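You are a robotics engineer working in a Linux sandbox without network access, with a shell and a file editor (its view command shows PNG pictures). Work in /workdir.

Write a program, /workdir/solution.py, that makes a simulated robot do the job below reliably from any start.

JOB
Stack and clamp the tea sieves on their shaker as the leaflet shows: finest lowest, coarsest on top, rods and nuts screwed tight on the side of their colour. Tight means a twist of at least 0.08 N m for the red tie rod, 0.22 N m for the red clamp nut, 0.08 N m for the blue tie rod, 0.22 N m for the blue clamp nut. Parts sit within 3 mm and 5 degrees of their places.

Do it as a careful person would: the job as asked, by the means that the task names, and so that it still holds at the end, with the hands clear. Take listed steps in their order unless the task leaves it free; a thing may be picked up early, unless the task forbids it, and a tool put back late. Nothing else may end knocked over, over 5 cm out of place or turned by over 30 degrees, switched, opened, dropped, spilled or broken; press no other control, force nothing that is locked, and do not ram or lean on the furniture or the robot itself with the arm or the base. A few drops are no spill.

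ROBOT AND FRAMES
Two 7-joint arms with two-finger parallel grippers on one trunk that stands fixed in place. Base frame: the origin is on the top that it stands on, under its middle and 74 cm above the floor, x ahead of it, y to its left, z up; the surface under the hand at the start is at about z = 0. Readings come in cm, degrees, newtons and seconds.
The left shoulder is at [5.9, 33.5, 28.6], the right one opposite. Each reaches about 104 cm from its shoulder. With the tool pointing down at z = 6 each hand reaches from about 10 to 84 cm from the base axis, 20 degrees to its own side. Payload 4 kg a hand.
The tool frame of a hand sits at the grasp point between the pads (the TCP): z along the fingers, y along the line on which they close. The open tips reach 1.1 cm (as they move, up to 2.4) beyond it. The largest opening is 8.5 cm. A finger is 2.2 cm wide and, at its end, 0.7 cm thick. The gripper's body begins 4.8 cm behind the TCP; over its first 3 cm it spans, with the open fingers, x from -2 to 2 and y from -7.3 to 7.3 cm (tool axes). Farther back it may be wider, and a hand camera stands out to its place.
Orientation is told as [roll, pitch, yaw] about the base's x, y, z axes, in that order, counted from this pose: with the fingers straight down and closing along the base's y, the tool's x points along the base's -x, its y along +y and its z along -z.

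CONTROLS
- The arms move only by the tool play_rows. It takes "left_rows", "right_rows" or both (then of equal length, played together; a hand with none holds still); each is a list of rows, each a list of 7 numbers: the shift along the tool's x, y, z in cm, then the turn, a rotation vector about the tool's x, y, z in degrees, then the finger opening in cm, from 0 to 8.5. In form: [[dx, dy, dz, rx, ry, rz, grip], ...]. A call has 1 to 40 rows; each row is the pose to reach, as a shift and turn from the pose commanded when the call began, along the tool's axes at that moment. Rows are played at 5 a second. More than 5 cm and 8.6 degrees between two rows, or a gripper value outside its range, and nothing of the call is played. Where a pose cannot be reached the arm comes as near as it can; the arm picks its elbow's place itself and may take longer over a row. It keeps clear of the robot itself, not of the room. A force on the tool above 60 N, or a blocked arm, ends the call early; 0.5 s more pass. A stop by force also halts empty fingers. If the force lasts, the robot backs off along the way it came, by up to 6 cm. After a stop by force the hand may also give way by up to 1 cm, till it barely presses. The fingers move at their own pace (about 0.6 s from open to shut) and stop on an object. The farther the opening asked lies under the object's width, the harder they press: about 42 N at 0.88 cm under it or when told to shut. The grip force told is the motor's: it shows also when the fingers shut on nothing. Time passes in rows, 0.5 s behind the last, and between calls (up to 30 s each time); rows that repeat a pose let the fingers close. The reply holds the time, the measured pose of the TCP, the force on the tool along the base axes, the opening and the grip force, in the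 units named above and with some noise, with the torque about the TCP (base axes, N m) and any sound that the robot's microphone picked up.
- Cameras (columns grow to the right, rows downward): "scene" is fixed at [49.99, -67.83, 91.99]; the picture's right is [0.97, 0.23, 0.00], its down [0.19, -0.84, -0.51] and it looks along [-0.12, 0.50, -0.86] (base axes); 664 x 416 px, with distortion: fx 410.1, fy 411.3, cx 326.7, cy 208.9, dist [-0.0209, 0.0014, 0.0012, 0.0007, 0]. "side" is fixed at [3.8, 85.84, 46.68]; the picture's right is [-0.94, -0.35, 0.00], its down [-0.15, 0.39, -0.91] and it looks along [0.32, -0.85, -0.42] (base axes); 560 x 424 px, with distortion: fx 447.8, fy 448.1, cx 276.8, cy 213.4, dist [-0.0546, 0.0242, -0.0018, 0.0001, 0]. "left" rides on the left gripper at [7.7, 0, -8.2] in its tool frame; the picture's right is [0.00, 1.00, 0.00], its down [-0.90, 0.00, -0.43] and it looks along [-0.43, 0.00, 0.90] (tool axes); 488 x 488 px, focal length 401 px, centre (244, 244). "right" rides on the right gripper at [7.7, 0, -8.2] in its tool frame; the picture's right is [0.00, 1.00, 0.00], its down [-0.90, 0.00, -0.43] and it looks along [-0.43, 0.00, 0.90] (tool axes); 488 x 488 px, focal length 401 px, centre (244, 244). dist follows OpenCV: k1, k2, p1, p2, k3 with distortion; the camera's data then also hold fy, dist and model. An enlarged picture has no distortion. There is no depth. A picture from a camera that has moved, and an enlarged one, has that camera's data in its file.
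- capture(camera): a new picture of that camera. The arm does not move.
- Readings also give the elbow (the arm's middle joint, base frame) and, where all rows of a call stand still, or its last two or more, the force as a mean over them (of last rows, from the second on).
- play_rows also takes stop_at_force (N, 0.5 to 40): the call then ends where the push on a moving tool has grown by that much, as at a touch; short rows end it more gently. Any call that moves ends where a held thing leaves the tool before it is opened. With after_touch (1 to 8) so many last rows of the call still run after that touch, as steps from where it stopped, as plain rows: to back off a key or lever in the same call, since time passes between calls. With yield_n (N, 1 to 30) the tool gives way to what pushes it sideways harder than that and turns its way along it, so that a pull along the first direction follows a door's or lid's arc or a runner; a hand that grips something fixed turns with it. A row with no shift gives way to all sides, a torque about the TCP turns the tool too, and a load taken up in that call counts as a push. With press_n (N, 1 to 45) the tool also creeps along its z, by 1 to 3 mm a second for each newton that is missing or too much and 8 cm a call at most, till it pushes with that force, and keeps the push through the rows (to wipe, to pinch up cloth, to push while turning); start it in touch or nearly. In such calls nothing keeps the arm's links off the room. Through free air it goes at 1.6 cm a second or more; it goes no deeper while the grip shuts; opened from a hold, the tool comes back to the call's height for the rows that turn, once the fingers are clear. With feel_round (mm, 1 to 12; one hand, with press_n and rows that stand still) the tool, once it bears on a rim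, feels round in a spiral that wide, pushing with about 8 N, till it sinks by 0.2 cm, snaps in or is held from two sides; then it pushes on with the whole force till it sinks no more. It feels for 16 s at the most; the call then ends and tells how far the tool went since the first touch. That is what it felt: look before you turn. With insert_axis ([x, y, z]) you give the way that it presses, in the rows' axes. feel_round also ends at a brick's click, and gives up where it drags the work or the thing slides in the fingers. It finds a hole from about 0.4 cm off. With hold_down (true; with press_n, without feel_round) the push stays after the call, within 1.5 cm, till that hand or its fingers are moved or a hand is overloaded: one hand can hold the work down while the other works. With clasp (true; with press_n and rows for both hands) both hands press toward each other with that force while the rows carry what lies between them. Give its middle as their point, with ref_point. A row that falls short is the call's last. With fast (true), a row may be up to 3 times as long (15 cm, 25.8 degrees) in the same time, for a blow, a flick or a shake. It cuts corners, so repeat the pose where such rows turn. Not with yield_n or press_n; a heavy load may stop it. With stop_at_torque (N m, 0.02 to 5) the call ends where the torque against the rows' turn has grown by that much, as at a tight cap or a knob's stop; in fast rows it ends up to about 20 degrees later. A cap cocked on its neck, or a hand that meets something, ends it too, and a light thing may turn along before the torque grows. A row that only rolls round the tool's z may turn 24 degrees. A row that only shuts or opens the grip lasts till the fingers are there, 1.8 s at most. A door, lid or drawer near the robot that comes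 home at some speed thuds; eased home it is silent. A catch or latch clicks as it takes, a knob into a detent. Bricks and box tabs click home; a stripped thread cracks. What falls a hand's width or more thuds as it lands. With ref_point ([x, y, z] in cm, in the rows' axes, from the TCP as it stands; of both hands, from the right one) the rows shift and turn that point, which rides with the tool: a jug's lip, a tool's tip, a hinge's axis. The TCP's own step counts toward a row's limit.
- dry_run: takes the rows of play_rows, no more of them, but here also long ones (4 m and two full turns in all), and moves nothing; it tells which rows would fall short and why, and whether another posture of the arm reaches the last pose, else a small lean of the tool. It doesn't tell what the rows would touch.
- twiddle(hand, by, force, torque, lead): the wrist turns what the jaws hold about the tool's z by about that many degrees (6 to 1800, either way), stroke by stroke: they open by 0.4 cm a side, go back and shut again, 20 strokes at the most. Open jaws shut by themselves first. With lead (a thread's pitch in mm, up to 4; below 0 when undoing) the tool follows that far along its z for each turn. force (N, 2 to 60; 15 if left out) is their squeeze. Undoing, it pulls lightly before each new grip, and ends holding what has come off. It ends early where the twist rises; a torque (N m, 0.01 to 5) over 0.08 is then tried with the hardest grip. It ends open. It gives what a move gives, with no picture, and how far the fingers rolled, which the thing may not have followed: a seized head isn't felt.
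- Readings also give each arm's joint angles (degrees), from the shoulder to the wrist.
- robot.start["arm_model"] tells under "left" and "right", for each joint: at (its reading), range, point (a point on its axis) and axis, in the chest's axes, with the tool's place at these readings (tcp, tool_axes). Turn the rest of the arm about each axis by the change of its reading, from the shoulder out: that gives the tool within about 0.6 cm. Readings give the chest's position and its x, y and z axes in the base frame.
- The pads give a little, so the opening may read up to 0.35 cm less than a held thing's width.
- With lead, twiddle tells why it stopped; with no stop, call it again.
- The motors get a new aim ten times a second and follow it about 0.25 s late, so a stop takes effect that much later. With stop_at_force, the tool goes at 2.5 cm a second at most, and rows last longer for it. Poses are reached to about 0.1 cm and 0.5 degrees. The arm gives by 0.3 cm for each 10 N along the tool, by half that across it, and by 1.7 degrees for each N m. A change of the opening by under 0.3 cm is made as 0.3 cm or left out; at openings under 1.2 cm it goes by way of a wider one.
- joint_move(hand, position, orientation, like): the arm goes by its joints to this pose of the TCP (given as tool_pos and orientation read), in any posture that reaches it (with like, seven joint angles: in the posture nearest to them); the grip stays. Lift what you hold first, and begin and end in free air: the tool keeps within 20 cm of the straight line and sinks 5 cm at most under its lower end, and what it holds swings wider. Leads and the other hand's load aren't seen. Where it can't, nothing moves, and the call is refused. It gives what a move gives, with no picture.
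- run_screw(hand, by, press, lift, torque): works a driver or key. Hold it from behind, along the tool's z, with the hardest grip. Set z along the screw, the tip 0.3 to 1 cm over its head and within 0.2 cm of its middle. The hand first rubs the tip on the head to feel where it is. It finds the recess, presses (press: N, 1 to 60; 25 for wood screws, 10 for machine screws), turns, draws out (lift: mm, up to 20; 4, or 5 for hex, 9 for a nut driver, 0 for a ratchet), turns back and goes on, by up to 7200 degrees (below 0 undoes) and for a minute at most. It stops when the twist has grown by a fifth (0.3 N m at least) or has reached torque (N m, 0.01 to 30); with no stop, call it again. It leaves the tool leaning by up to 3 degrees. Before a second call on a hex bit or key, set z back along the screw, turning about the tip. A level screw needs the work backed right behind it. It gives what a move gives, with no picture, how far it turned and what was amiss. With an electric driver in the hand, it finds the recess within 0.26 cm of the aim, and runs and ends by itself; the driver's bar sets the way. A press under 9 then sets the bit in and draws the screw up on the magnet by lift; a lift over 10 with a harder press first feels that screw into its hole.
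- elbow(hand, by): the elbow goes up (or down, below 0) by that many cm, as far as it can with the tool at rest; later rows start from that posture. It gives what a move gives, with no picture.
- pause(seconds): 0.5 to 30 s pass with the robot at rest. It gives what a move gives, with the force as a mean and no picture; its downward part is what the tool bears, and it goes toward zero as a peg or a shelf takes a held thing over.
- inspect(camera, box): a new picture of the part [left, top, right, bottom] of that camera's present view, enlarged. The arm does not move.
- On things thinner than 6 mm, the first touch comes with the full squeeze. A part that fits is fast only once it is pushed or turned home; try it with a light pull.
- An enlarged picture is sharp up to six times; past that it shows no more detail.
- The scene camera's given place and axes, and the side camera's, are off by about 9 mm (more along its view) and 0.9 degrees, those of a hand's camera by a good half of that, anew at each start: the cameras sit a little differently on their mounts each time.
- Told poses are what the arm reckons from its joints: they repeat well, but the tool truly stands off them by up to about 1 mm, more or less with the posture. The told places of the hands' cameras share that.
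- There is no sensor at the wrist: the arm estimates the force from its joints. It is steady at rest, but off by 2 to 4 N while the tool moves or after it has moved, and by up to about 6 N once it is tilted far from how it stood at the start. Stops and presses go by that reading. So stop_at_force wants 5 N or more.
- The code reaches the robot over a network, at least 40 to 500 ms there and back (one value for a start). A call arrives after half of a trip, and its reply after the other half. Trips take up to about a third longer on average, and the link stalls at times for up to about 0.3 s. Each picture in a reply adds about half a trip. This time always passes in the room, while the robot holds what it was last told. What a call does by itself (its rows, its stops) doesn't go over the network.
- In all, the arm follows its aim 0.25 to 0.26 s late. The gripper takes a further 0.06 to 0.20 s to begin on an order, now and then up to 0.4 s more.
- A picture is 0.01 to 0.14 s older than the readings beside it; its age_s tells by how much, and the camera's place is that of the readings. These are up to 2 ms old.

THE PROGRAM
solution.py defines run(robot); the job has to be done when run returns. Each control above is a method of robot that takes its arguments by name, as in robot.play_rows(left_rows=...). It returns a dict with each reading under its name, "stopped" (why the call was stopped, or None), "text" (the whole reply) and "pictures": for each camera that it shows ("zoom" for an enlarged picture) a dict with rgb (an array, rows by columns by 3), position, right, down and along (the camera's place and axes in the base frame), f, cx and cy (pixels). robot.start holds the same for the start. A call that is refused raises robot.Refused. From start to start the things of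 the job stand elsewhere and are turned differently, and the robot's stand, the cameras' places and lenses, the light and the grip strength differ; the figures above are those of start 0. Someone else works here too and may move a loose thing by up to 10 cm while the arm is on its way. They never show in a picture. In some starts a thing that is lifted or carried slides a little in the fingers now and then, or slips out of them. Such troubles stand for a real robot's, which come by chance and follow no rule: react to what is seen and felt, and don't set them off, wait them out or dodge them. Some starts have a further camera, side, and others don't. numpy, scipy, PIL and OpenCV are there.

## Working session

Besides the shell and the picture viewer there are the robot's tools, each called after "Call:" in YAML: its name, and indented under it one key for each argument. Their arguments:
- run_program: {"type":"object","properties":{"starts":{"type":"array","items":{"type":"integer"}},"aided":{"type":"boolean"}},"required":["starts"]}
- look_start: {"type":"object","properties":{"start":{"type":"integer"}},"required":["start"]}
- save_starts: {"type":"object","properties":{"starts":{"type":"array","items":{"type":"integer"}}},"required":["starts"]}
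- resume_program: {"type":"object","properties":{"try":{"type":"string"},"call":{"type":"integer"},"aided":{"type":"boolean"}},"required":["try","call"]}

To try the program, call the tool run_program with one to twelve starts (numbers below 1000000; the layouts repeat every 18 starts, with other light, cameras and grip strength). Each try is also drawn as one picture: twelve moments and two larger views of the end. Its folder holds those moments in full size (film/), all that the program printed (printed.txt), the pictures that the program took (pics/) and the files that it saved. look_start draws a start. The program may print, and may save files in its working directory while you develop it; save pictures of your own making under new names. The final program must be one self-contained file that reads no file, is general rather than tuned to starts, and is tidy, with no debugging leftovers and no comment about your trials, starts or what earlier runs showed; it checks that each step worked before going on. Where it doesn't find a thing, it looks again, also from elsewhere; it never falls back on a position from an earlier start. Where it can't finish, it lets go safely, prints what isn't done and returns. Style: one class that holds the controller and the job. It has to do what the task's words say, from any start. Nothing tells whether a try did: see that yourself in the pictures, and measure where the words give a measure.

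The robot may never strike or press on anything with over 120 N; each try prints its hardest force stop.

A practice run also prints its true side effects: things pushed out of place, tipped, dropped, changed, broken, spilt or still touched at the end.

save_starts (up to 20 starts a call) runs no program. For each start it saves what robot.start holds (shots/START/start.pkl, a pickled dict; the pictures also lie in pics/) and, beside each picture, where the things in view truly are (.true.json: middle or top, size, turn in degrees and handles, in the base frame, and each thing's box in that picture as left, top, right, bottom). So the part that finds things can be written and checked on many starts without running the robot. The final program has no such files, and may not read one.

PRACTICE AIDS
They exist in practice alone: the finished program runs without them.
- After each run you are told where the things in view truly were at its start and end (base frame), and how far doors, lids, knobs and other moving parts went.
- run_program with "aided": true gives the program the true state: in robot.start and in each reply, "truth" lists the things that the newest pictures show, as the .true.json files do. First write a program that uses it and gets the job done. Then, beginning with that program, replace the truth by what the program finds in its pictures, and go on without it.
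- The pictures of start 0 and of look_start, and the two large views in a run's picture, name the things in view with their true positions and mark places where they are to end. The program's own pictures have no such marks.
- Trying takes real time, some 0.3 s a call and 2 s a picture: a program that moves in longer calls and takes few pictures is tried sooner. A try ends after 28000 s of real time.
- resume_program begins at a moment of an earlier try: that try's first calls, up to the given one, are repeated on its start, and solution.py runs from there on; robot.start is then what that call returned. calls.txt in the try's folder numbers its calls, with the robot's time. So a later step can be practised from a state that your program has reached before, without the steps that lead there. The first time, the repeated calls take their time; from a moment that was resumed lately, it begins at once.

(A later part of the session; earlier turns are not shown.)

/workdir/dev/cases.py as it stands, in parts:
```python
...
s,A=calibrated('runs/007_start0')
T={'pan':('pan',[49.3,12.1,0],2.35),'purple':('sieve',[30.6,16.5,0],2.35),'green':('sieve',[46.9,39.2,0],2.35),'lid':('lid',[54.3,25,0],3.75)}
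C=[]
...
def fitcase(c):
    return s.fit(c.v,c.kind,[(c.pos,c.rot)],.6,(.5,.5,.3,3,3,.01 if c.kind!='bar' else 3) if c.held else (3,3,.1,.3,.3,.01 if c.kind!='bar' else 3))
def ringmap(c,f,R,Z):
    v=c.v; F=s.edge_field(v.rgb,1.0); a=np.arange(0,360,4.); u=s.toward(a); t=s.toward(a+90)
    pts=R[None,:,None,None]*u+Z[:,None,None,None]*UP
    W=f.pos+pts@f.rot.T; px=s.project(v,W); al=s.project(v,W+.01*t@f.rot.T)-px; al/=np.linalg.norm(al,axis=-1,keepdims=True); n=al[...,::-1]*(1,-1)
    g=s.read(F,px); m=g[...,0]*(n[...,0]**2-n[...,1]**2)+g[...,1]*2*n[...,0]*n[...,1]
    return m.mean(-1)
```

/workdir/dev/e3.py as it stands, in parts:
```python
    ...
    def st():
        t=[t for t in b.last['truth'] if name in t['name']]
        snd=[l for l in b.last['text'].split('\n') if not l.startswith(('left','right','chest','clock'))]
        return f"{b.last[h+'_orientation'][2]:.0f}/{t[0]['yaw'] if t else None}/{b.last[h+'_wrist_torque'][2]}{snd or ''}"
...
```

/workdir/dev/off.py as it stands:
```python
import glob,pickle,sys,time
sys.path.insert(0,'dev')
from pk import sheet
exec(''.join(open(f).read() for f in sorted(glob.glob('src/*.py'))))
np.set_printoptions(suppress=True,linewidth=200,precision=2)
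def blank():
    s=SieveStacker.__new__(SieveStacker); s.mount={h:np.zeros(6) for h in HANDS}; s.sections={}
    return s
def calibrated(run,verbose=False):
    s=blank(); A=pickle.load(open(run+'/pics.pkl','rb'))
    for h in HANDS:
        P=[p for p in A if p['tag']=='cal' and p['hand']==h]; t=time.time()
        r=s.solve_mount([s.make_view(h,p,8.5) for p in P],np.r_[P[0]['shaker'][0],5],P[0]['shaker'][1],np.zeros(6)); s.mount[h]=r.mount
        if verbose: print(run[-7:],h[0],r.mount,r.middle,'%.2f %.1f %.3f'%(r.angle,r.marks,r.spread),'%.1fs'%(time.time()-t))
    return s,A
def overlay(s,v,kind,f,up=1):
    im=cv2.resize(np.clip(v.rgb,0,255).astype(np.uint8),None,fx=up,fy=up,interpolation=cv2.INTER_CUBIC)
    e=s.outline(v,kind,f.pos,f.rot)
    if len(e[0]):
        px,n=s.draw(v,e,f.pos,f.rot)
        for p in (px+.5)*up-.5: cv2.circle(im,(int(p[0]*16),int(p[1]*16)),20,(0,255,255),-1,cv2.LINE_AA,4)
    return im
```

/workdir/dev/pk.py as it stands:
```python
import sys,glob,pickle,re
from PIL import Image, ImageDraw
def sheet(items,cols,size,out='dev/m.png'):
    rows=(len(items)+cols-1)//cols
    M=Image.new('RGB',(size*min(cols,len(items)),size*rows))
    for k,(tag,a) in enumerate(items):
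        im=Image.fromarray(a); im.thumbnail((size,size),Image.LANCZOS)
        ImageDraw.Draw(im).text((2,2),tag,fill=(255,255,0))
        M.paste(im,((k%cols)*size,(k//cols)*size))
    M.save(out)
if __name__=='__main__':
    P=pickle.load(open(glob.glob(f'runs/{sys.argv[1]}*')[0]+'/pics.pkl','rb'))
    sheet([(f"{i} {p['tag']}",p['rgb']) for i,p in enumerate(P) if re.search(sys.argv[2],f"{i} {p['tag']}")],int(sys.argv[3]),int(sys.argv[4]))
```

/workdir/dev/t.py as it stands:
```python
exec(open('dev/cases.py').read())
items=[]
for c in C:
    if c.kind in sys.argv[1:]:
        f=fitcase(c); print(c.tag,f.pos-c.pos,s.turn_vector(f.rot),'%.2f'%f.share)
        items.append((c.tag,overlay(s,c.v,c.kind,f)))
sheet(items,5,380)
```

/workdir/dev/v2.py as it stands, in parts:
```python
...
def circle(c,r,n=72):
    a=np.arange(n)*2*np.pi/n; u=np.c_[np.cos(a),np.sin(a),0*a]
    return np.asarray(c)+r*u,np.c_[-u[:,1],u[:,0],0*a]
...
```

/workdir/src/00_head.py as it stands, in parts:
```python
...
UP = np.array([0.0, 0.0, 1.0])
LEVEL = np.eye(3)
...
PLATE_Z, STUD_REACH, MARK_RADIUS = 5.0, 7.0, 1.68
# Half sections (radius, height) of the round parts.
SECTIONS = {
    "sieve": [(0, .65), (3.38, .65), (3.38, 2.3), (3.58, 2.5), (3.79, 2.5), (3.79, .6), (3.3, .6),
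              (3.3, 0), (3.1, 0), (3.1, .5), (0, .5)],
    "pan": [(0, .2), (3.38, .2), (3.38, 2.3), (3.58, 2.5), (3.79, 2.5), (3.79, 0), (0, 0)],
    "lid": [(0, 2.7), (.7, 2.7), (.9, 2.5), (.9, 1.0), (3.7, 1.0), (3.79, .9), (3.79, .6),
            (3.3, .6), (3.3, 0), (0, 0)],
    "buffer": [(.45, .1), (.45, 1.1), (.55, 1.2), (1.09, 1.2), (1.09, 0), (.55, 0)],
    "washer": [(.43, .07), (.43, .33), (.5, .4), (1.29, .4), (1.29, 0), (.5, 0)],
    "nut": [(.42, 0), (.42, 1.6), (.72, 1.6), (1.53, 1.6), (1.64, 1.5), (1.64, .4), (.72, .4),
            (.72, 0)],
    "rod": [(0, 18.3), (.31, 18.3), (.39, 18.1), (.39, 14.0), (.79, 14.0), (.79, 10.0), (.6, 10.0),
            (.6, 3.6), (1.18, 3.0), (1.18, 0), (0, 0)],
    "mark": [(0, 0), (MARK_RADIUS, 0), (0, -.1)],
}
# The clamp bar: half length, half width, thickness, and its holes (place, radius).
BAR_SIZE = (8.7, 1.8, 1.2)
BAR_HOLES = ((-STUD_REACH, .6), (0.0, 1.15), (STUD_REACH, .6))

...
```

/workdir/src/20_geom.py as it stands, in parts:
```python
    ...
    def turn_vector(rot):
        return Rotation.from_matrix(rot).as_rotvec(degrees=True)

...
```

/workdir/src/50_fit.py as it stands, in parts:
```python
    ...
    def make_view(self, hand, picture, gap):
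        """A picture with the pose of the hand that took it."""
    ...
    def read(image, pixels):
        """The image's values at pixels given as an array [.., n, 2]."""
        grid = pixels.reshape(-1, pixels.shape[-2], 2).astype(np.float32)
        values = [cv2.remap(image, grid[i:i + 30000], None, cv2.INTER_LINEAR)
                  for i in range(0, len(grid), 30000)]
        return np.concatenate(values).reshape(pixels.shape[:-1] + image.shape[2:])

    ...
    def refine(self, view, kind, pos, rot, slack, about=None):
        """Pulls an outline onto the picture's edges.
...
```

View /workdir/dev/m.png

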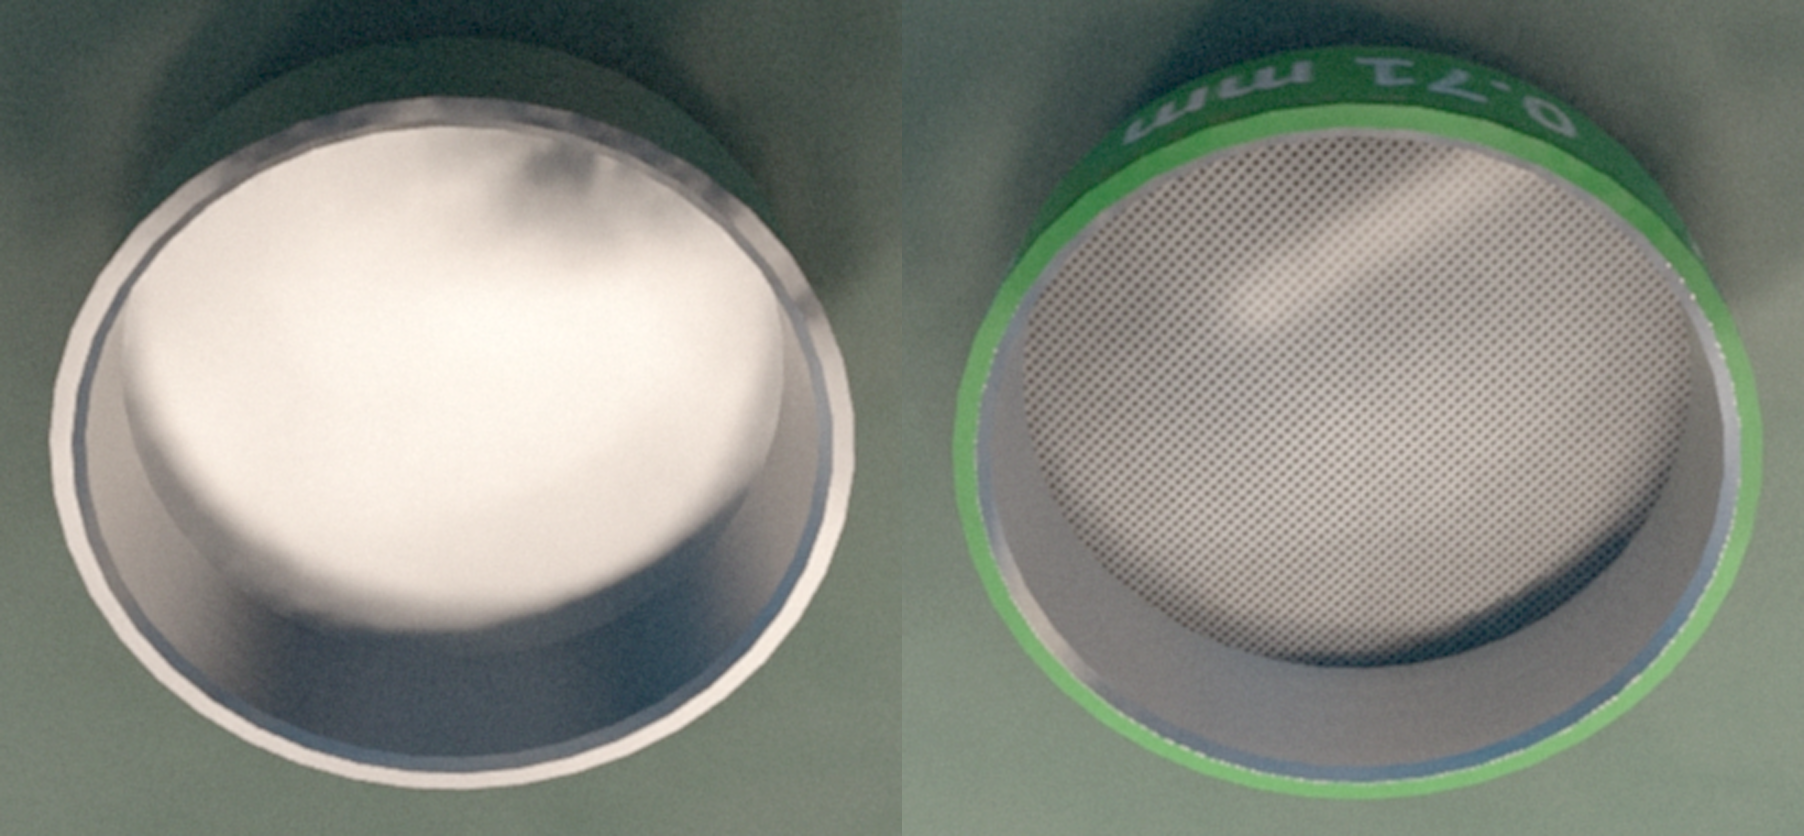

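```bash
cd /workdir; python3 - <<'E'
import re
t=open('src/00_head.py').read()
a=t.index('SECTIONS = {'); b=t.index('# The clamp bar')
t=t[:a]+'''SECTIONS = {
    "sieve": [(0, .72), (3.48, .72), (3.48, 2.38), (3.59, 2.5), (3.79, 2.5), (3.79, .6), (3.4, .6),
              (3.4, 0), (0, 0)],
    "lid": [(0, 2.7), (.7, 2.7), (.89, 2.45), (.89, 1.0), (3.69, 1.0), (3.79, .85), (3.79, .6),
            (3.4, .6), (3.4, 0), (0, 0)],
    "buffer": [(.46, .1), (.46, 1.1), (.56, 1.2), (1.09, 1.2), (1.09, 0), (.56, 0)],
    "washer": [(.45, .06), (.45, .34), (.5, .4), (1.29, .4), (1.29, 0), (.5, 0)],
    "nut": [(.43, 0), (.43, 1.6), (.72, 1.6), (1.55, 1.6), (1.65, 1.47), (1.65, .5), (.72, .5),
            (.72, 0)],
    "rod": [(0, 18.3), (.31, 18.3), (.39, 18.1), (.39, 14.0), (.79, 14.0), (.79, 10.0), (.6, 10.0),
            (.6, 3.6), (1.18, 3.0), (1.18, 0), (0, 0)],
    "mark": [(0, 0), (MARK_RADIUS, 0), (0, -.1)],
}
'''+t[b:]
open('src/00_head.py','w').write(t)
E
sed -i "s/'pan':('pan'/'pan':('sieve'/" dev/cases.py; python3 dev/t.py sieve lid nut; grep truth runs/008_start0/log.txt | head -30; cat > dev/t3.py <<'E'
exec(open('dev/off.py').read())
s,A=calibrated('runs/007_start0')
P=pickle.load(open('runs/008_start0/pics.pkl','rb'))
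items=[]
for i,p in enumerate(P):
    v=s.make_view('right',p,1.6 if i%7 in(3,4,5) else 4)
    g=[np.array([[32.8,-36.6,1],[32.1,-42.6,1]][i//7])]*3+[v.tool_pos-14.3*UP]*3+[np.array([[34.5,2,5],[34.5,-12,5]][i//7])]
    f=s.fit(v,'rod',[(g[i%7],LEVEL)],.3,(.3,.3,.05,.5,.5,.01)); print(p['tag'],v.tool_pos,f.pos-g[i%7],s.turn_vector(f.rot),'%.2f'%f.share)
    items.append((p['tag'],overlay(s,v,'rod',f)))
sheet(items,5,380)
E
python3 dev/t3.py
```

```text
pan far [0.04 0.   0.04] [ 0.01  0.05 -0.  ] 0.91
pan hover [ 0.09 -0.02  0.01] [0.02 0.01 0.  ] 0.89
pan held [ 0.06 -0.03 -0.05] [ 0.03 -0.1   0.  ] 0.76
purple far [ 0.08 -0.    0.05] [ 0.03  0.09 -0.  ] 0.72
purple hover [ 0.08 -0.02  0.03] [-0.    0.01 -0.  ] 0.68
purple held [ 0.08 -0.07 -0.01] [-0.52  0.37  0.  ] 0.66
green far [0.02 0.03 0.08] [ 0.06  0.15 -0.  ] 0.75
green hover [0.04 0.   0.04] [ 0.11  0.16 -0.  ] 0.66
green held [-0.02  0.02 -0.01] [ 0.53  0.57 -0.  ] 0.63
lid far [0.08 0.02 0.03] [ 0.03  0.07 -0.  ] 0.73
lid hover [ 0.1   0.03 -0.01] [ 0.11  0.14 -0.  ] 0.71
lid held [ 0.05 -0.06 -0.04] [-0.03  0.79 -0.  ] 0.69
blue test hover [ 0.11 -0.03  0.03] [-0.    0.05 -0.  ] 0.70
yellow hover [-0.03 -0.06  0.03] [-0.02 -0.09 -0.  ] 0.67
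orange hover [0.07 0.06 0.05] [ 0.01 -0.05 -0.  ] 0.62
blue test held [ 0.1  -0.05  0.  ] [ 0.4  -0.03 -0.  ] 0.65
yellow held [-0.   -0.01  0.13] [-0.44 -0.33  0.  ] 0.74
orange held [ 0.06 -0.01  0.03] [ 0.57 -0.25  0.  ] 0.61
red clamp far [-0.02  0.02  0.03] [-0.03  0.05 -0.  ] 0.72
red clamp hover [ 0.05 -0.    0.05] [-0.02  0.01 -0.  ] 0.71
red clamp held [0.06 0.09 0.21] [-0.36 -0.63 -0.  ] 0.73
red clamp over [0.07 0.1  0.22] [-0.18 -0.72 -0.  ] 0.72
blue clamp held [0.1  0.07 0.15] [-0.88 -0.82 -0.  ] 0.73
blue clamp over [0.09 0.09 0.16] [-0.4  -0.47 -0.  ] 0.75
   truth red tie rod [34.5, 2.0, 16.6] -97.0 0 [7.5, 25.8] 
   truth red tie rod [34.5, 2.0, 14.9] -96.0 0 [5.8, 24.1] 
   truth red tie rod [34.5, 2.0, 14.7] -96.0 0 [5.5, 23.8] 
   truth red tie rod [34.5, 2.0, 14.4] -96.0 0 [5.3, 23.6] 
   truth red tie rod [34.5, 2.0, 14.2] -92.0 0 [5.0, 23.3] 
   truth blue tie rod [34.5, -12.0, 16.6] -97.0 0 [7.4, 25.7] 
   truth blue tie rod [34.5, -12.0, 14.9] -96.0 0 [5.8, 24.1] 
   truth blue tie rod [34.5, -12.0, 14.7] -96.0 0 [5.5, 23.8] 
   truth blue tie rod [34.5, -12.0, 14.4] -96.0 0 [5.3, 23.6] 
   truth blue tie rod [34.5, -12.0, 14.2] -91.0 0 [5.0, 23.3] 
over rod [ 28.95 -43.34  24.88] [-0.08 -0.05 -0.01] [-0.09 -0.06  0.  ] 0.97
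rodtop [ 28.95 -43.34  24.88] [-0.1  -0.07 -0.  ] [-0.14 -0.    0.  ] 0.92
rod hover [ 32.79 -36.65  22.81] [-0.01 -0.03 -0.01] [-0.06 -0.04  0.  ] 0.84
rod held [ 32.69 -36.69  23.17] [0.03 0.05 0.02] [ 0.31 -0.24 -0.  ] 0.79
rod over stud [34.46  1.91 21.64] [0.04 0.09 0.  ] [-0.1   0.01 -0.  ] 0.65
rod on stud [34.47  1.91 19.94] [0.01 0.02 0.01] [ 0.08 -0.1  -0.  ] 0.67
rod tight [34.45  1.92 19.14] [-0.02 -0.11  0.  ] [-0.12 -0.06 -0.  ] 0.82
over rod [ 28.26 -49.36  24.83] [-0.05  0.02 -0.01] [-0.04 -0.1   0.  ] 0.92
rodtop [ 28.27 -49.36  24.84] [-0.07  0.03 -0.  ] [-0.05 -0.03  0.  ] 0.91
rod hover [ 32.05 -42.7   22.82] [-0.06  0.03 -0.01] [ 0.   -0.03  0.  ] 0.87
rod held [ 32.08 -42.67  23.2 ] [-0.02  0.08  0.01] [ 0.23  0.1  -0.  ] 0.80
rod over stud [ 34.42 -12.07  21.64] [-0.01  0.06  0.01] [ 0.18  0.08 -0.  ] 0.68
rod on stud [ 34.46 -12.11  19.97] [0.02 0.04 0.  ] [ 0.06 -0.13 -0.  ] 0.71
rod tight [ 34.51 -12.14  19.16] [-0.02 -0.1   0.  ] [-0.11  0.02 -0.  ] 0.70
```

View /workdir/dev/m.png

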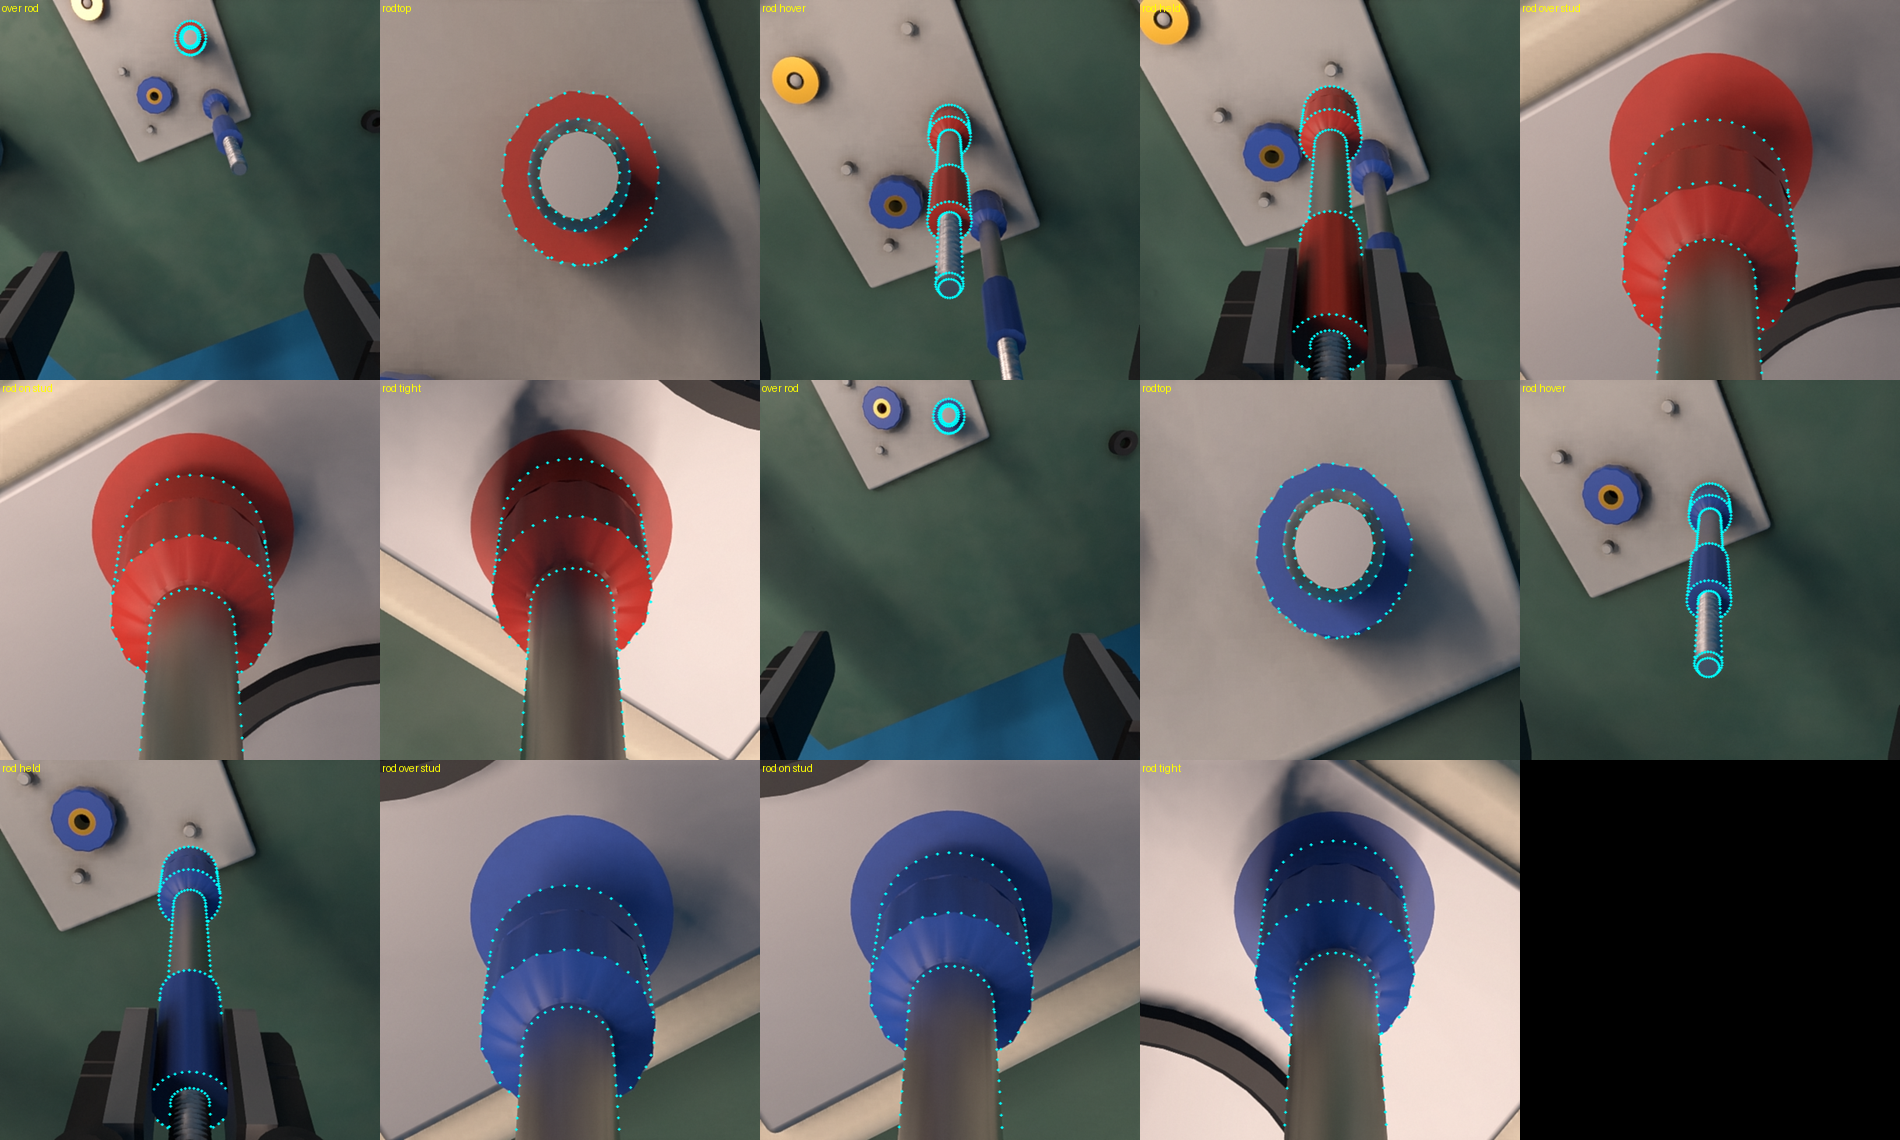

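```bash
cd /workdir; cat > dev/t2.py <<'E'
exec(open('dev/cases.py').read())
P=pickle.load(open('runs/008_start0/pics.pkl','rb'))
CC=[]
for i,p in enumerate(P):
    v=s.make_view('right',p,1.6 if i%7 in(3,4,5) else 4)
    g=[np.array([[32.8,-36.6,1],[32.1,-42.6,1]][i//7])]*3+[v.tool_pos-14.2*UP]*3+[np.array([[34.5,2,5],[34.5,-12,5]][i//7])]
    CC.append((v,g[i%7]))
def sec(x): return [(0, 18.3), (.31, 18.3), (.39, x[0]), (.39, x[1]), (.79, x[1]), (.79, x[2]), (x[3], x[2]),(x[3], x[4]), (x[5], x[6]), (x[5], x[7]),(.8,x[7]),(.8,0), (0, 0)]
def score(x):
    SECTIONS['rod']=sec(x); s.sections={}
    return np.mean([s.refine(v,'rod',g,LEVEL,(.3,.3,.03,.5,.5,.01)).share for v,g in CC])
x=np.array([18.1,14,10,.6,3.6,1.18,3,1.0]); st=[.05,.05,.1,.01,.1,.02,.1,.1]
b=score(x);print(b)
for it in range(2):
  for k in range(8):
    for d in (-2,-1,1,2):
        y=x.copy(); y[k]+=d*st[k]; c=score(y)
        if c>b+.001: b=c;x=y
  print(b,x)
for c in C:
    if c.kind=='bar':
        f=fitcase(c)
        for pl in(-7,0,7):
            R=np.arange(.3,1.4,.01);Z=np.arange(.8,1.4,.02)
            m=ringmap(c,Bag(pos=f.pos+f.rot[:,0]*pl,rot=f.rot),R,Z)
            pk=np.argwhere((m==ndimage.maximum_filter(m,(11,7)))&(m>.27))
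            print('  ',c.tag,pl,' '.join('(%.2f %.2f|%.2f)'%(R[j],Z[i],m[i,j]) for i,j in sorted(pk,key=lambda k:-m[tuple(k)])[:7]))
E
python3 dev/t2.py; python3 dev/pk.py 010 'bar|washer (held|over|down|placed)|clamp placed' 5 380
```

```text
0.72837293
0.79548806 [18.15 13.95 10.    0.61  3.4   1.18  2.9   1.  ]
0.81489575 [18.15 13.95  9.9   0.61  3.3   1.18  2.9   1.  ]
   bar far -7 (0.47 1.38|1.34)
   bar far 0 (1.03 1.38|1.14) (0.89 0.90|0.74) (0.54 0.80|0.30)
   bar far 7 (0.42 1.38|0.61) (0.50 1.38|0.58)
   bar hover -7 (0.47 1.20|1.33)
   bar hover 0 (1.04 1.18|1.33) (0.92 0.84|0.63)
   bar hover 7 (0.51 1.08|1.28) (0.52 0.88|1.28)
```

View /workdir/dev/m.png

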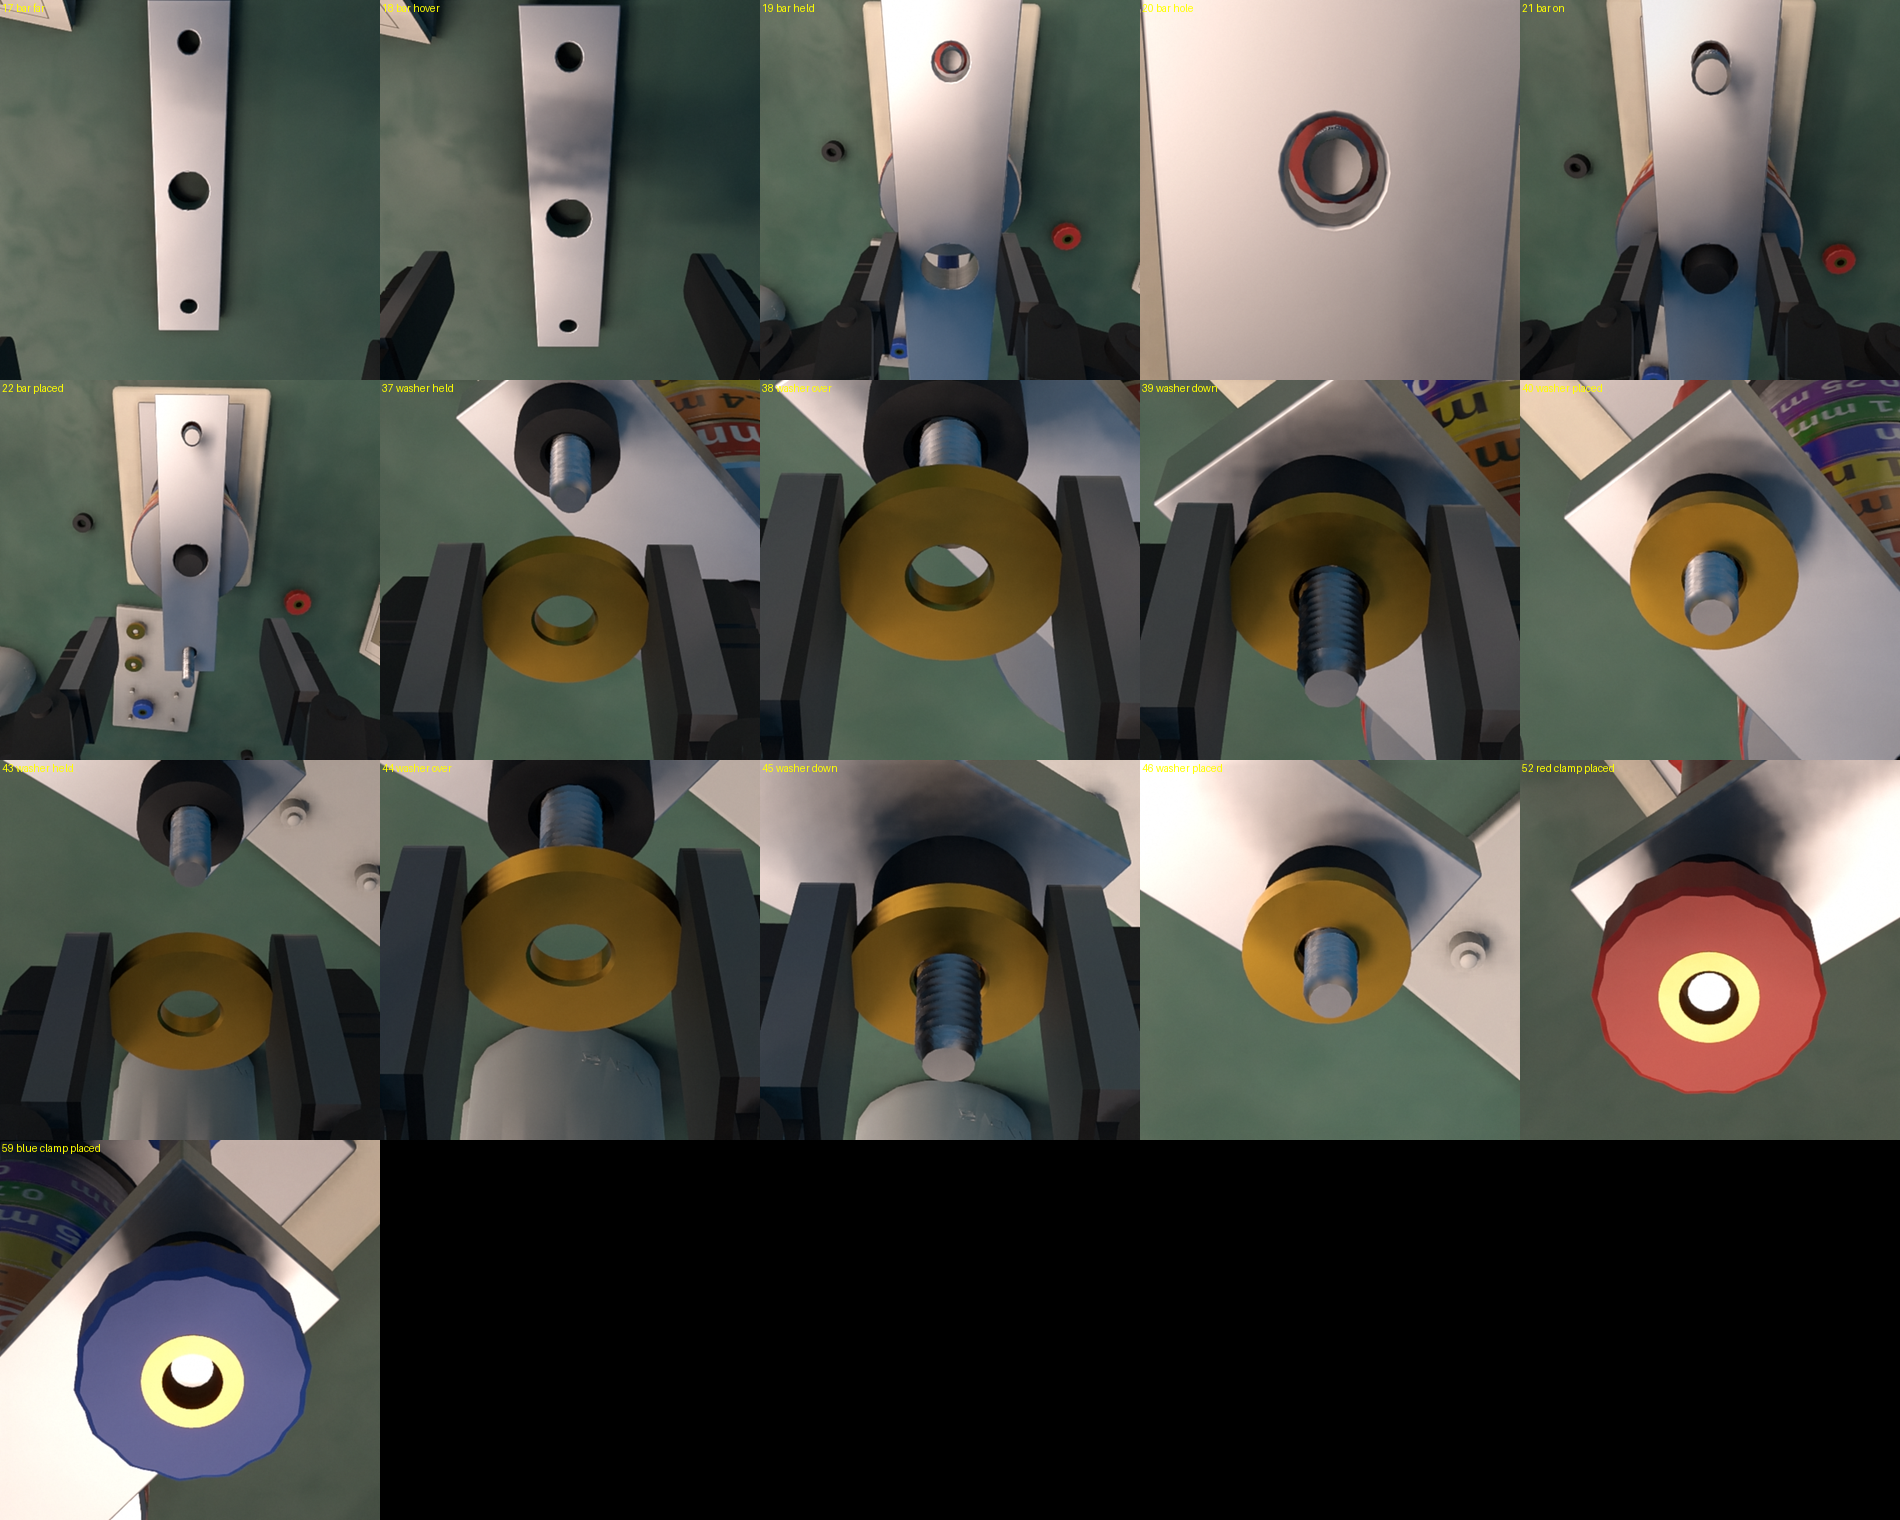

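```bash
cd /workdir; python3 - <<'E'
t=open('src/00_head.py').read()
a=t.index('    "rod": [(0, 18.3)'); b=t.index('    "mark"')
t=t[:a]+'''    "rod": [(0, 18.3), (.31, 18.3), (.39, 18.15), (.39, 13.95), (.79, 13.95), (.79, 9.9), (.6, 9.9),
            (.6, 3.3), (1.18, 2.9), (1.18, 1.0), (.8, 1.0), (.8, 0), (0, 0)],
'''+t[b:]
t=t.replace("((-STUD_REACH, .6), (0.0, 1.15), (STUD_REACH, .6))","((-STUD_REACH, .5), (0.0, 1.06), (STUD_REACH, .5))")
open('src/00_head.py','w').write(t)
E
python3 dev/t.py bar; python3 dev/pk.py 007_start4 survey 4 488
```

```text
bar far [-0.03 -0.   -0.06] [ 0.   -0.02 11.66] 0.97
bar hover [-0.05 -0.   -0.06] [-0.01  0.06 11.66] 0.98
```

View /workdir/dev/m.png

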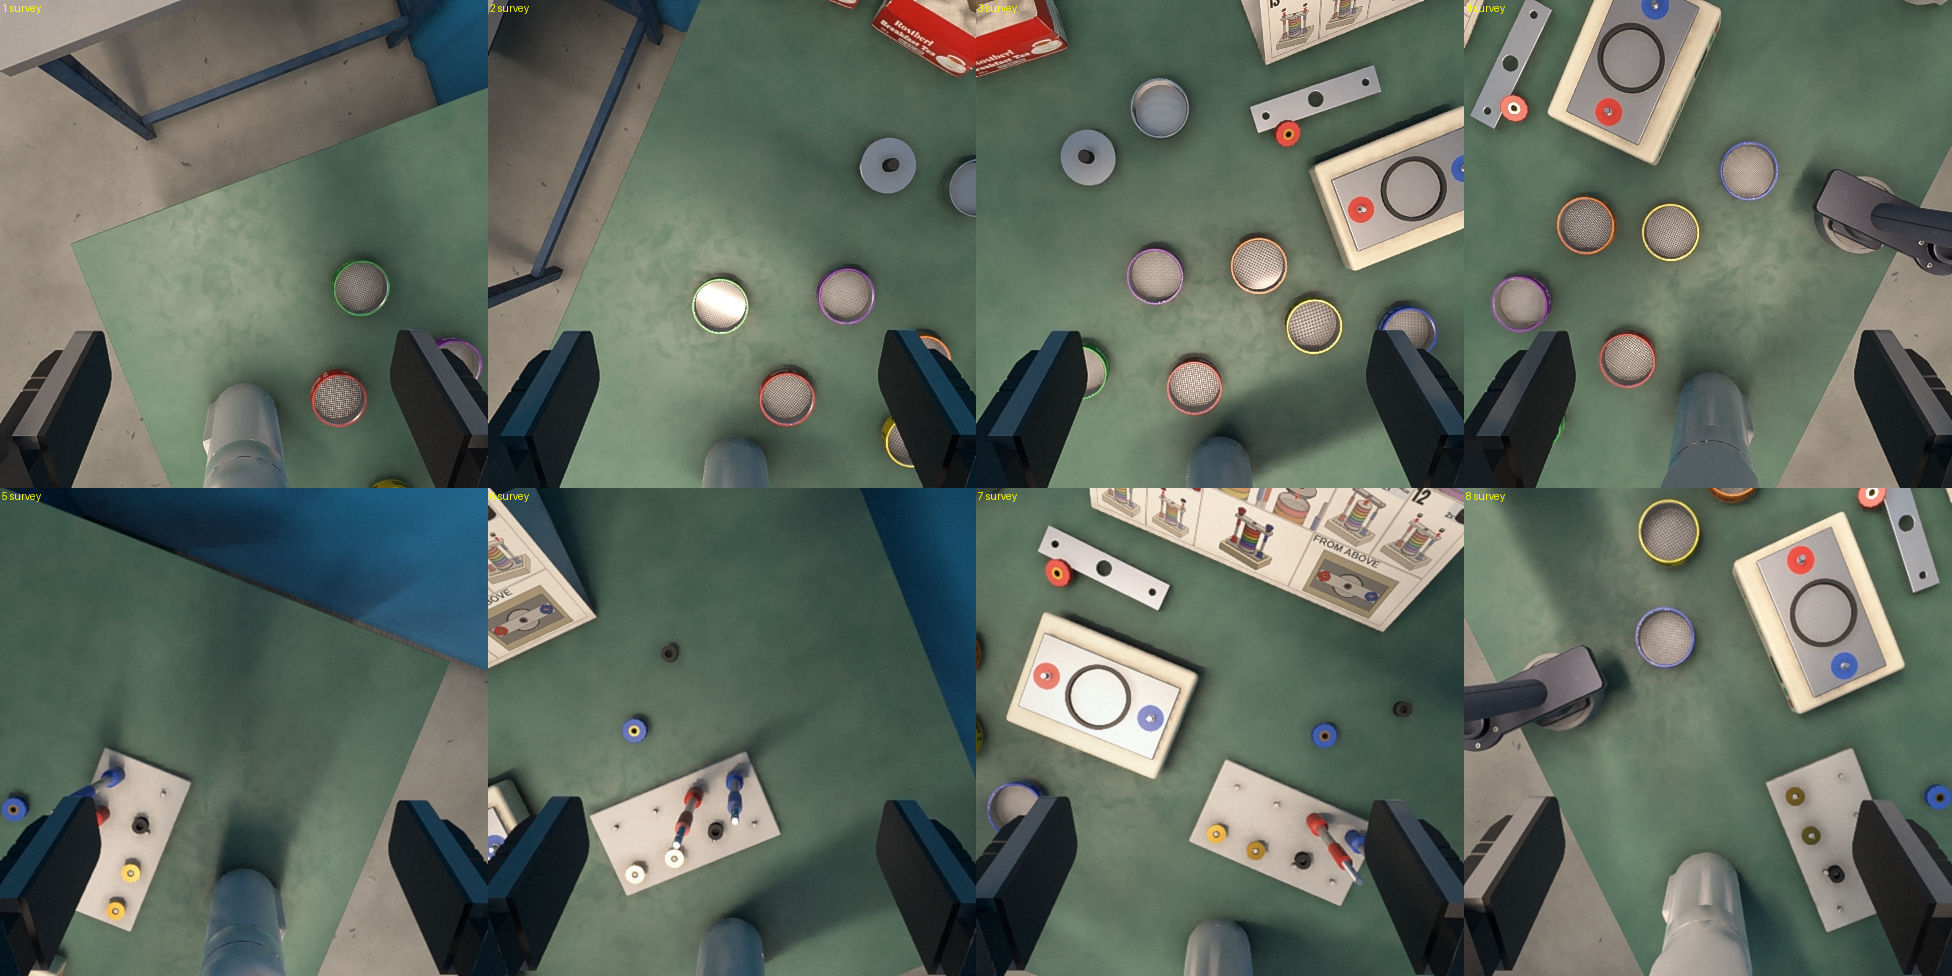

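```bash
cd /workdir; sed -n '/^def run/,$p' solution.py; cut -c1-330 runs/012_start0/log.txt | head -24; python3 -c "
import pickle
S=pickle.load(open('shots/0/start.pkl','rb'))
m=S['arm_model']['left']
print([(j['range']) for j in m['joints']] if 'joints' in m else m)"
```

```text
def run(robot):
    sys.stdout=open('log.txt','w',buffering=1)
    b=B(robot); h='right'
    nut=b.pose(h)[0][2]>22
    name,dia=('red clamp',3.4) if nut else ('red tie',1.6)
    def st():
        t=[t for t in b.last['truth'] if name in t['name']]
        snd=[l for l in b.last['text'].split('\n') if not l.startswith(('left','right','chest','clock'))]
        return f"{b.last[h+'_orientation'][2]:.0f}/{t[0]['yaw'] if t else None}/{b.last[h+'_wrist_torque'][2]}{snd or ''}"
    def steps(a,n):
        o=[]
        for i in range(n):
            b.call('play_rows',**{h+'_rows':[[0,0,0,0,0,a,b.grip[h]]]}); o.append(st())
        print(' '.join(o))
    if nut:
        b.setgrip(h,5.5); b.rel(h,[0,0,5],2); b.swing(h,[34.48,2,30],frame(130)); b.fine(h,[34.48,2,24.6],frame(130))
    else:
        b.swing(h,b.pose(h)[0],frame(130))
    b.snap(h)
    print('free'); steps(3,5)
    b.setgrip(h,dia-1.2); b.show(h); print('held'); steps(1,8); steps(3,8); steps(8,16)
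    b.setgrip(h,dia+1); print('free'); steps(3,3)
    for tq in (.35,.6,1.0,2.0):
        r=b.call('twiddle',hand=h,by=200,force=15,torque=tq,lead=1.25); b.show(h,f'twiddle {tq}'); print(st()); b.truth(name)
free
-53/56.0/0.06 -56/56.0/-0.14 -59/56.0/-0.12 -62/56.0/-0.14 -65/56.0/0.0
 t 1897.7 p [34.47, 2.0, 24.56] o [0.0, 0.0, -65.1] F [-1.5, 3.3, 2.0] T [-0.27, -0.15, -0.01] gap 3.36 41.8 q [67, 23, 24, 91, -10, 68, 74]  
held
-66/55.0/0.17 -66/54.0/0.23 -67/54.0/0.33 -68/53.0/0.38 -69/51.0/0.38 -70/51.0/0.45 -71/49.0/0.35 -72/48.0/0.46
-75/45.0/0.32 -78/42.0/0.26 -81/40.0/0.38 -84/37.0/0.27 -87/33.0/0.22 -90/31.0/0.22 -93/28.0/0.32 -96/25.0/0.39
-104/17.0/0.32 -112/9.0/0.27 -120/1.0/0.42 -128/-7.0/0.35 -136/-14.0/0.41 -144/-22.0/0.38 -152/-30.0/0.3 -160/-38.0/0.35 -168/-39.0/0.39 -177/-39.0/-0.03 176/-40.0/0.46 169/-43.0/0.81 160/-43.0/0.46 152/-43.0/0.54 143/-43.0/0.35 136/-43.0/0.57
free
132/-43.0/-0.13 129/-43.0/-0.09 126/-43.0/-0.1
twiddle 0.35 t 1951.7 p [34.56, 1.95, 24.52] o [0.0, 0.1, 121.4] F [-1.6, 1.9, -0.1] T [-0.07, -0.24, -0.29] gap 4.96 0.2 q [91, 33, 65, 92, -30, 75, -80] the twist at the wrist rose to the torque asked for {'fingers rolled': 1.0, 'strokes': 2}
121/-40.0/-0.29['fingers rolled: 1.0', 'strokes: 2', 'stopped: the twist at the wrist rose to the torque asked for']
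   truth red clamp nut [34.5, 2.0, 22.7] -40.0 0 [21.8, 23.5] 
twiddle 0.6 t 1964.5 p [34.53, 1.94, 24.54] o [0.1, 0.2, 100.1] F [-0.3, 2.7, 1.6] T [-0.28, -0.06, -0.2] gap 5.08 0.1 q [93, 35, 69, 91, -33, 77, -99] the twist at the wrist rose to the torque asked for {'fingers rolled': 10.0, 'strokes': 2}
100/-41.0/-0.2['fingers rolled: 10.0', 'strokes: 2', 'stopped: the twist at the wrist rose to the torque asked for']
   truth red clamp nut [34.5, 2.0, 22.7] -41.0 0 [21.8, 23.5] 
twiddle 1.0 t 1988.0 p [34.54, 1.86, 24.51] o [0.1, 0.0, 80.5] F [-0.4, 4.1, 0.6] T [-0.28, -0.07, -0.18] gap 4.87 0.0 q [73, 24, 32, 91, -14, 69, -137]  {'fingers rolled': 200.0, 'strokes': 2}
80/-43.0/-0.18['fingers rolled: 200.0', 'strokes: 2']
   truth red clamp nut [34.5, 2.0, 22.7] -43.0 0 [21.8, 23.5] 
twiddle 2.0 t 2010.0 p [34.48, 2.06, 24.53] o [0.0, -0.1, 62.1] F [-2.4, 2.1, 1.5] T [-0.29, -0.31, -0.15] gap 5.04 0.0 q [76, 25, 37, 91, -16, 70, -154]  {'fingers rolled': 200.0, 'strokes': 2}
62/-43.0/-0.15['fingers rolled: 200.0', 'strokes: 2']
   truth red clamp nut [34.5, 2.0, 22.7] -43.0 0 [21.8, 23.5] 
{'at': [-10.98, 16.57, -42.62, 93.89, 11.58, 74.07, 146.36], 'range': [[-175.0, 175.0], [-126.0, 126.0], [-175.0, 175.0], [2.0, 145.0], [-175.0, 175.0], [-117.0, 117.0], [-175.0, 175.0]], 'point': [[6.0, 33.0, -12.83], [5.9, 33.53, 0.0], [11.67, 35.3, 20.17], [17.24, 35.9, 40.45], [33.61, 24.26, 34.86], [42.08, 18.6, 31.95], [42.07, 18.58, 15.21]], 'axis': [[0.0, 0.0, -1.0], [-0.1905, 0.9817, 0.0], [0.28, 0.0543, 0.9585], [0.4969, 0.846, -0.1931], [0.8005, -0.5328, -0.2744], [0.554, 0.8325, -0.0002], [-0.0001, -0.0001, -1.0]], 'slides': [False, False, False, False, False, False, False], 'tcp': [42.07, 18.58, 1.0], 'tool_axes': [[-1.0, 0.0001, 0.0001], [0.0001, 1.0, -0.0001], [-0.0001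, -0.0001, -1.0]]}
```

```bash
cd /workdir; python3 - <<'E'
import json,glob,numpy as np,cv2
im=np.full((620,1300,3),255,np.uint8)
def px(x,y): return int(650-y*7),int(520-x*7)
ALL={}
for n in range(18):
    T={}
    for f in glob.glob(f'shots/{n}/pics/*.true.json'):
        for t in json.load(open(f))['things']: T[(t['name'],tuple(t['centre']))]=t
    ALL[n]=list(T.values())
    for t in T.values():
        nm=t['name']; c=(0,0,255) if 'rod' in nm else (0,180,255) if 'washer' in nm else (0,0,0) if 'buffer' in nm else (255,0,255) if 'nut' in nm else (255,0,0) if 'bar' in nm else (0,160,0) if ('sieve' in nm or 'pan' in nm) else (128,128,128)
        cv2.putText(im,str(n),px(*t['centre'][:2]),0,.4,c,1)
        if c==(128,128,128): print(n,t)
for y in(-33,33):
    for r in (4.6,25.5,62): cv2.circle(im,px(6,y),int(r*7),(200,200,200),1)
cv2.circle(im,px(0,0),35,(200,200,200),1)
cv2.imwrite('dev/m.png',im); json.dump(ALL,open('dev/layouts.json','w'))
E
```

```text
(no output)
```

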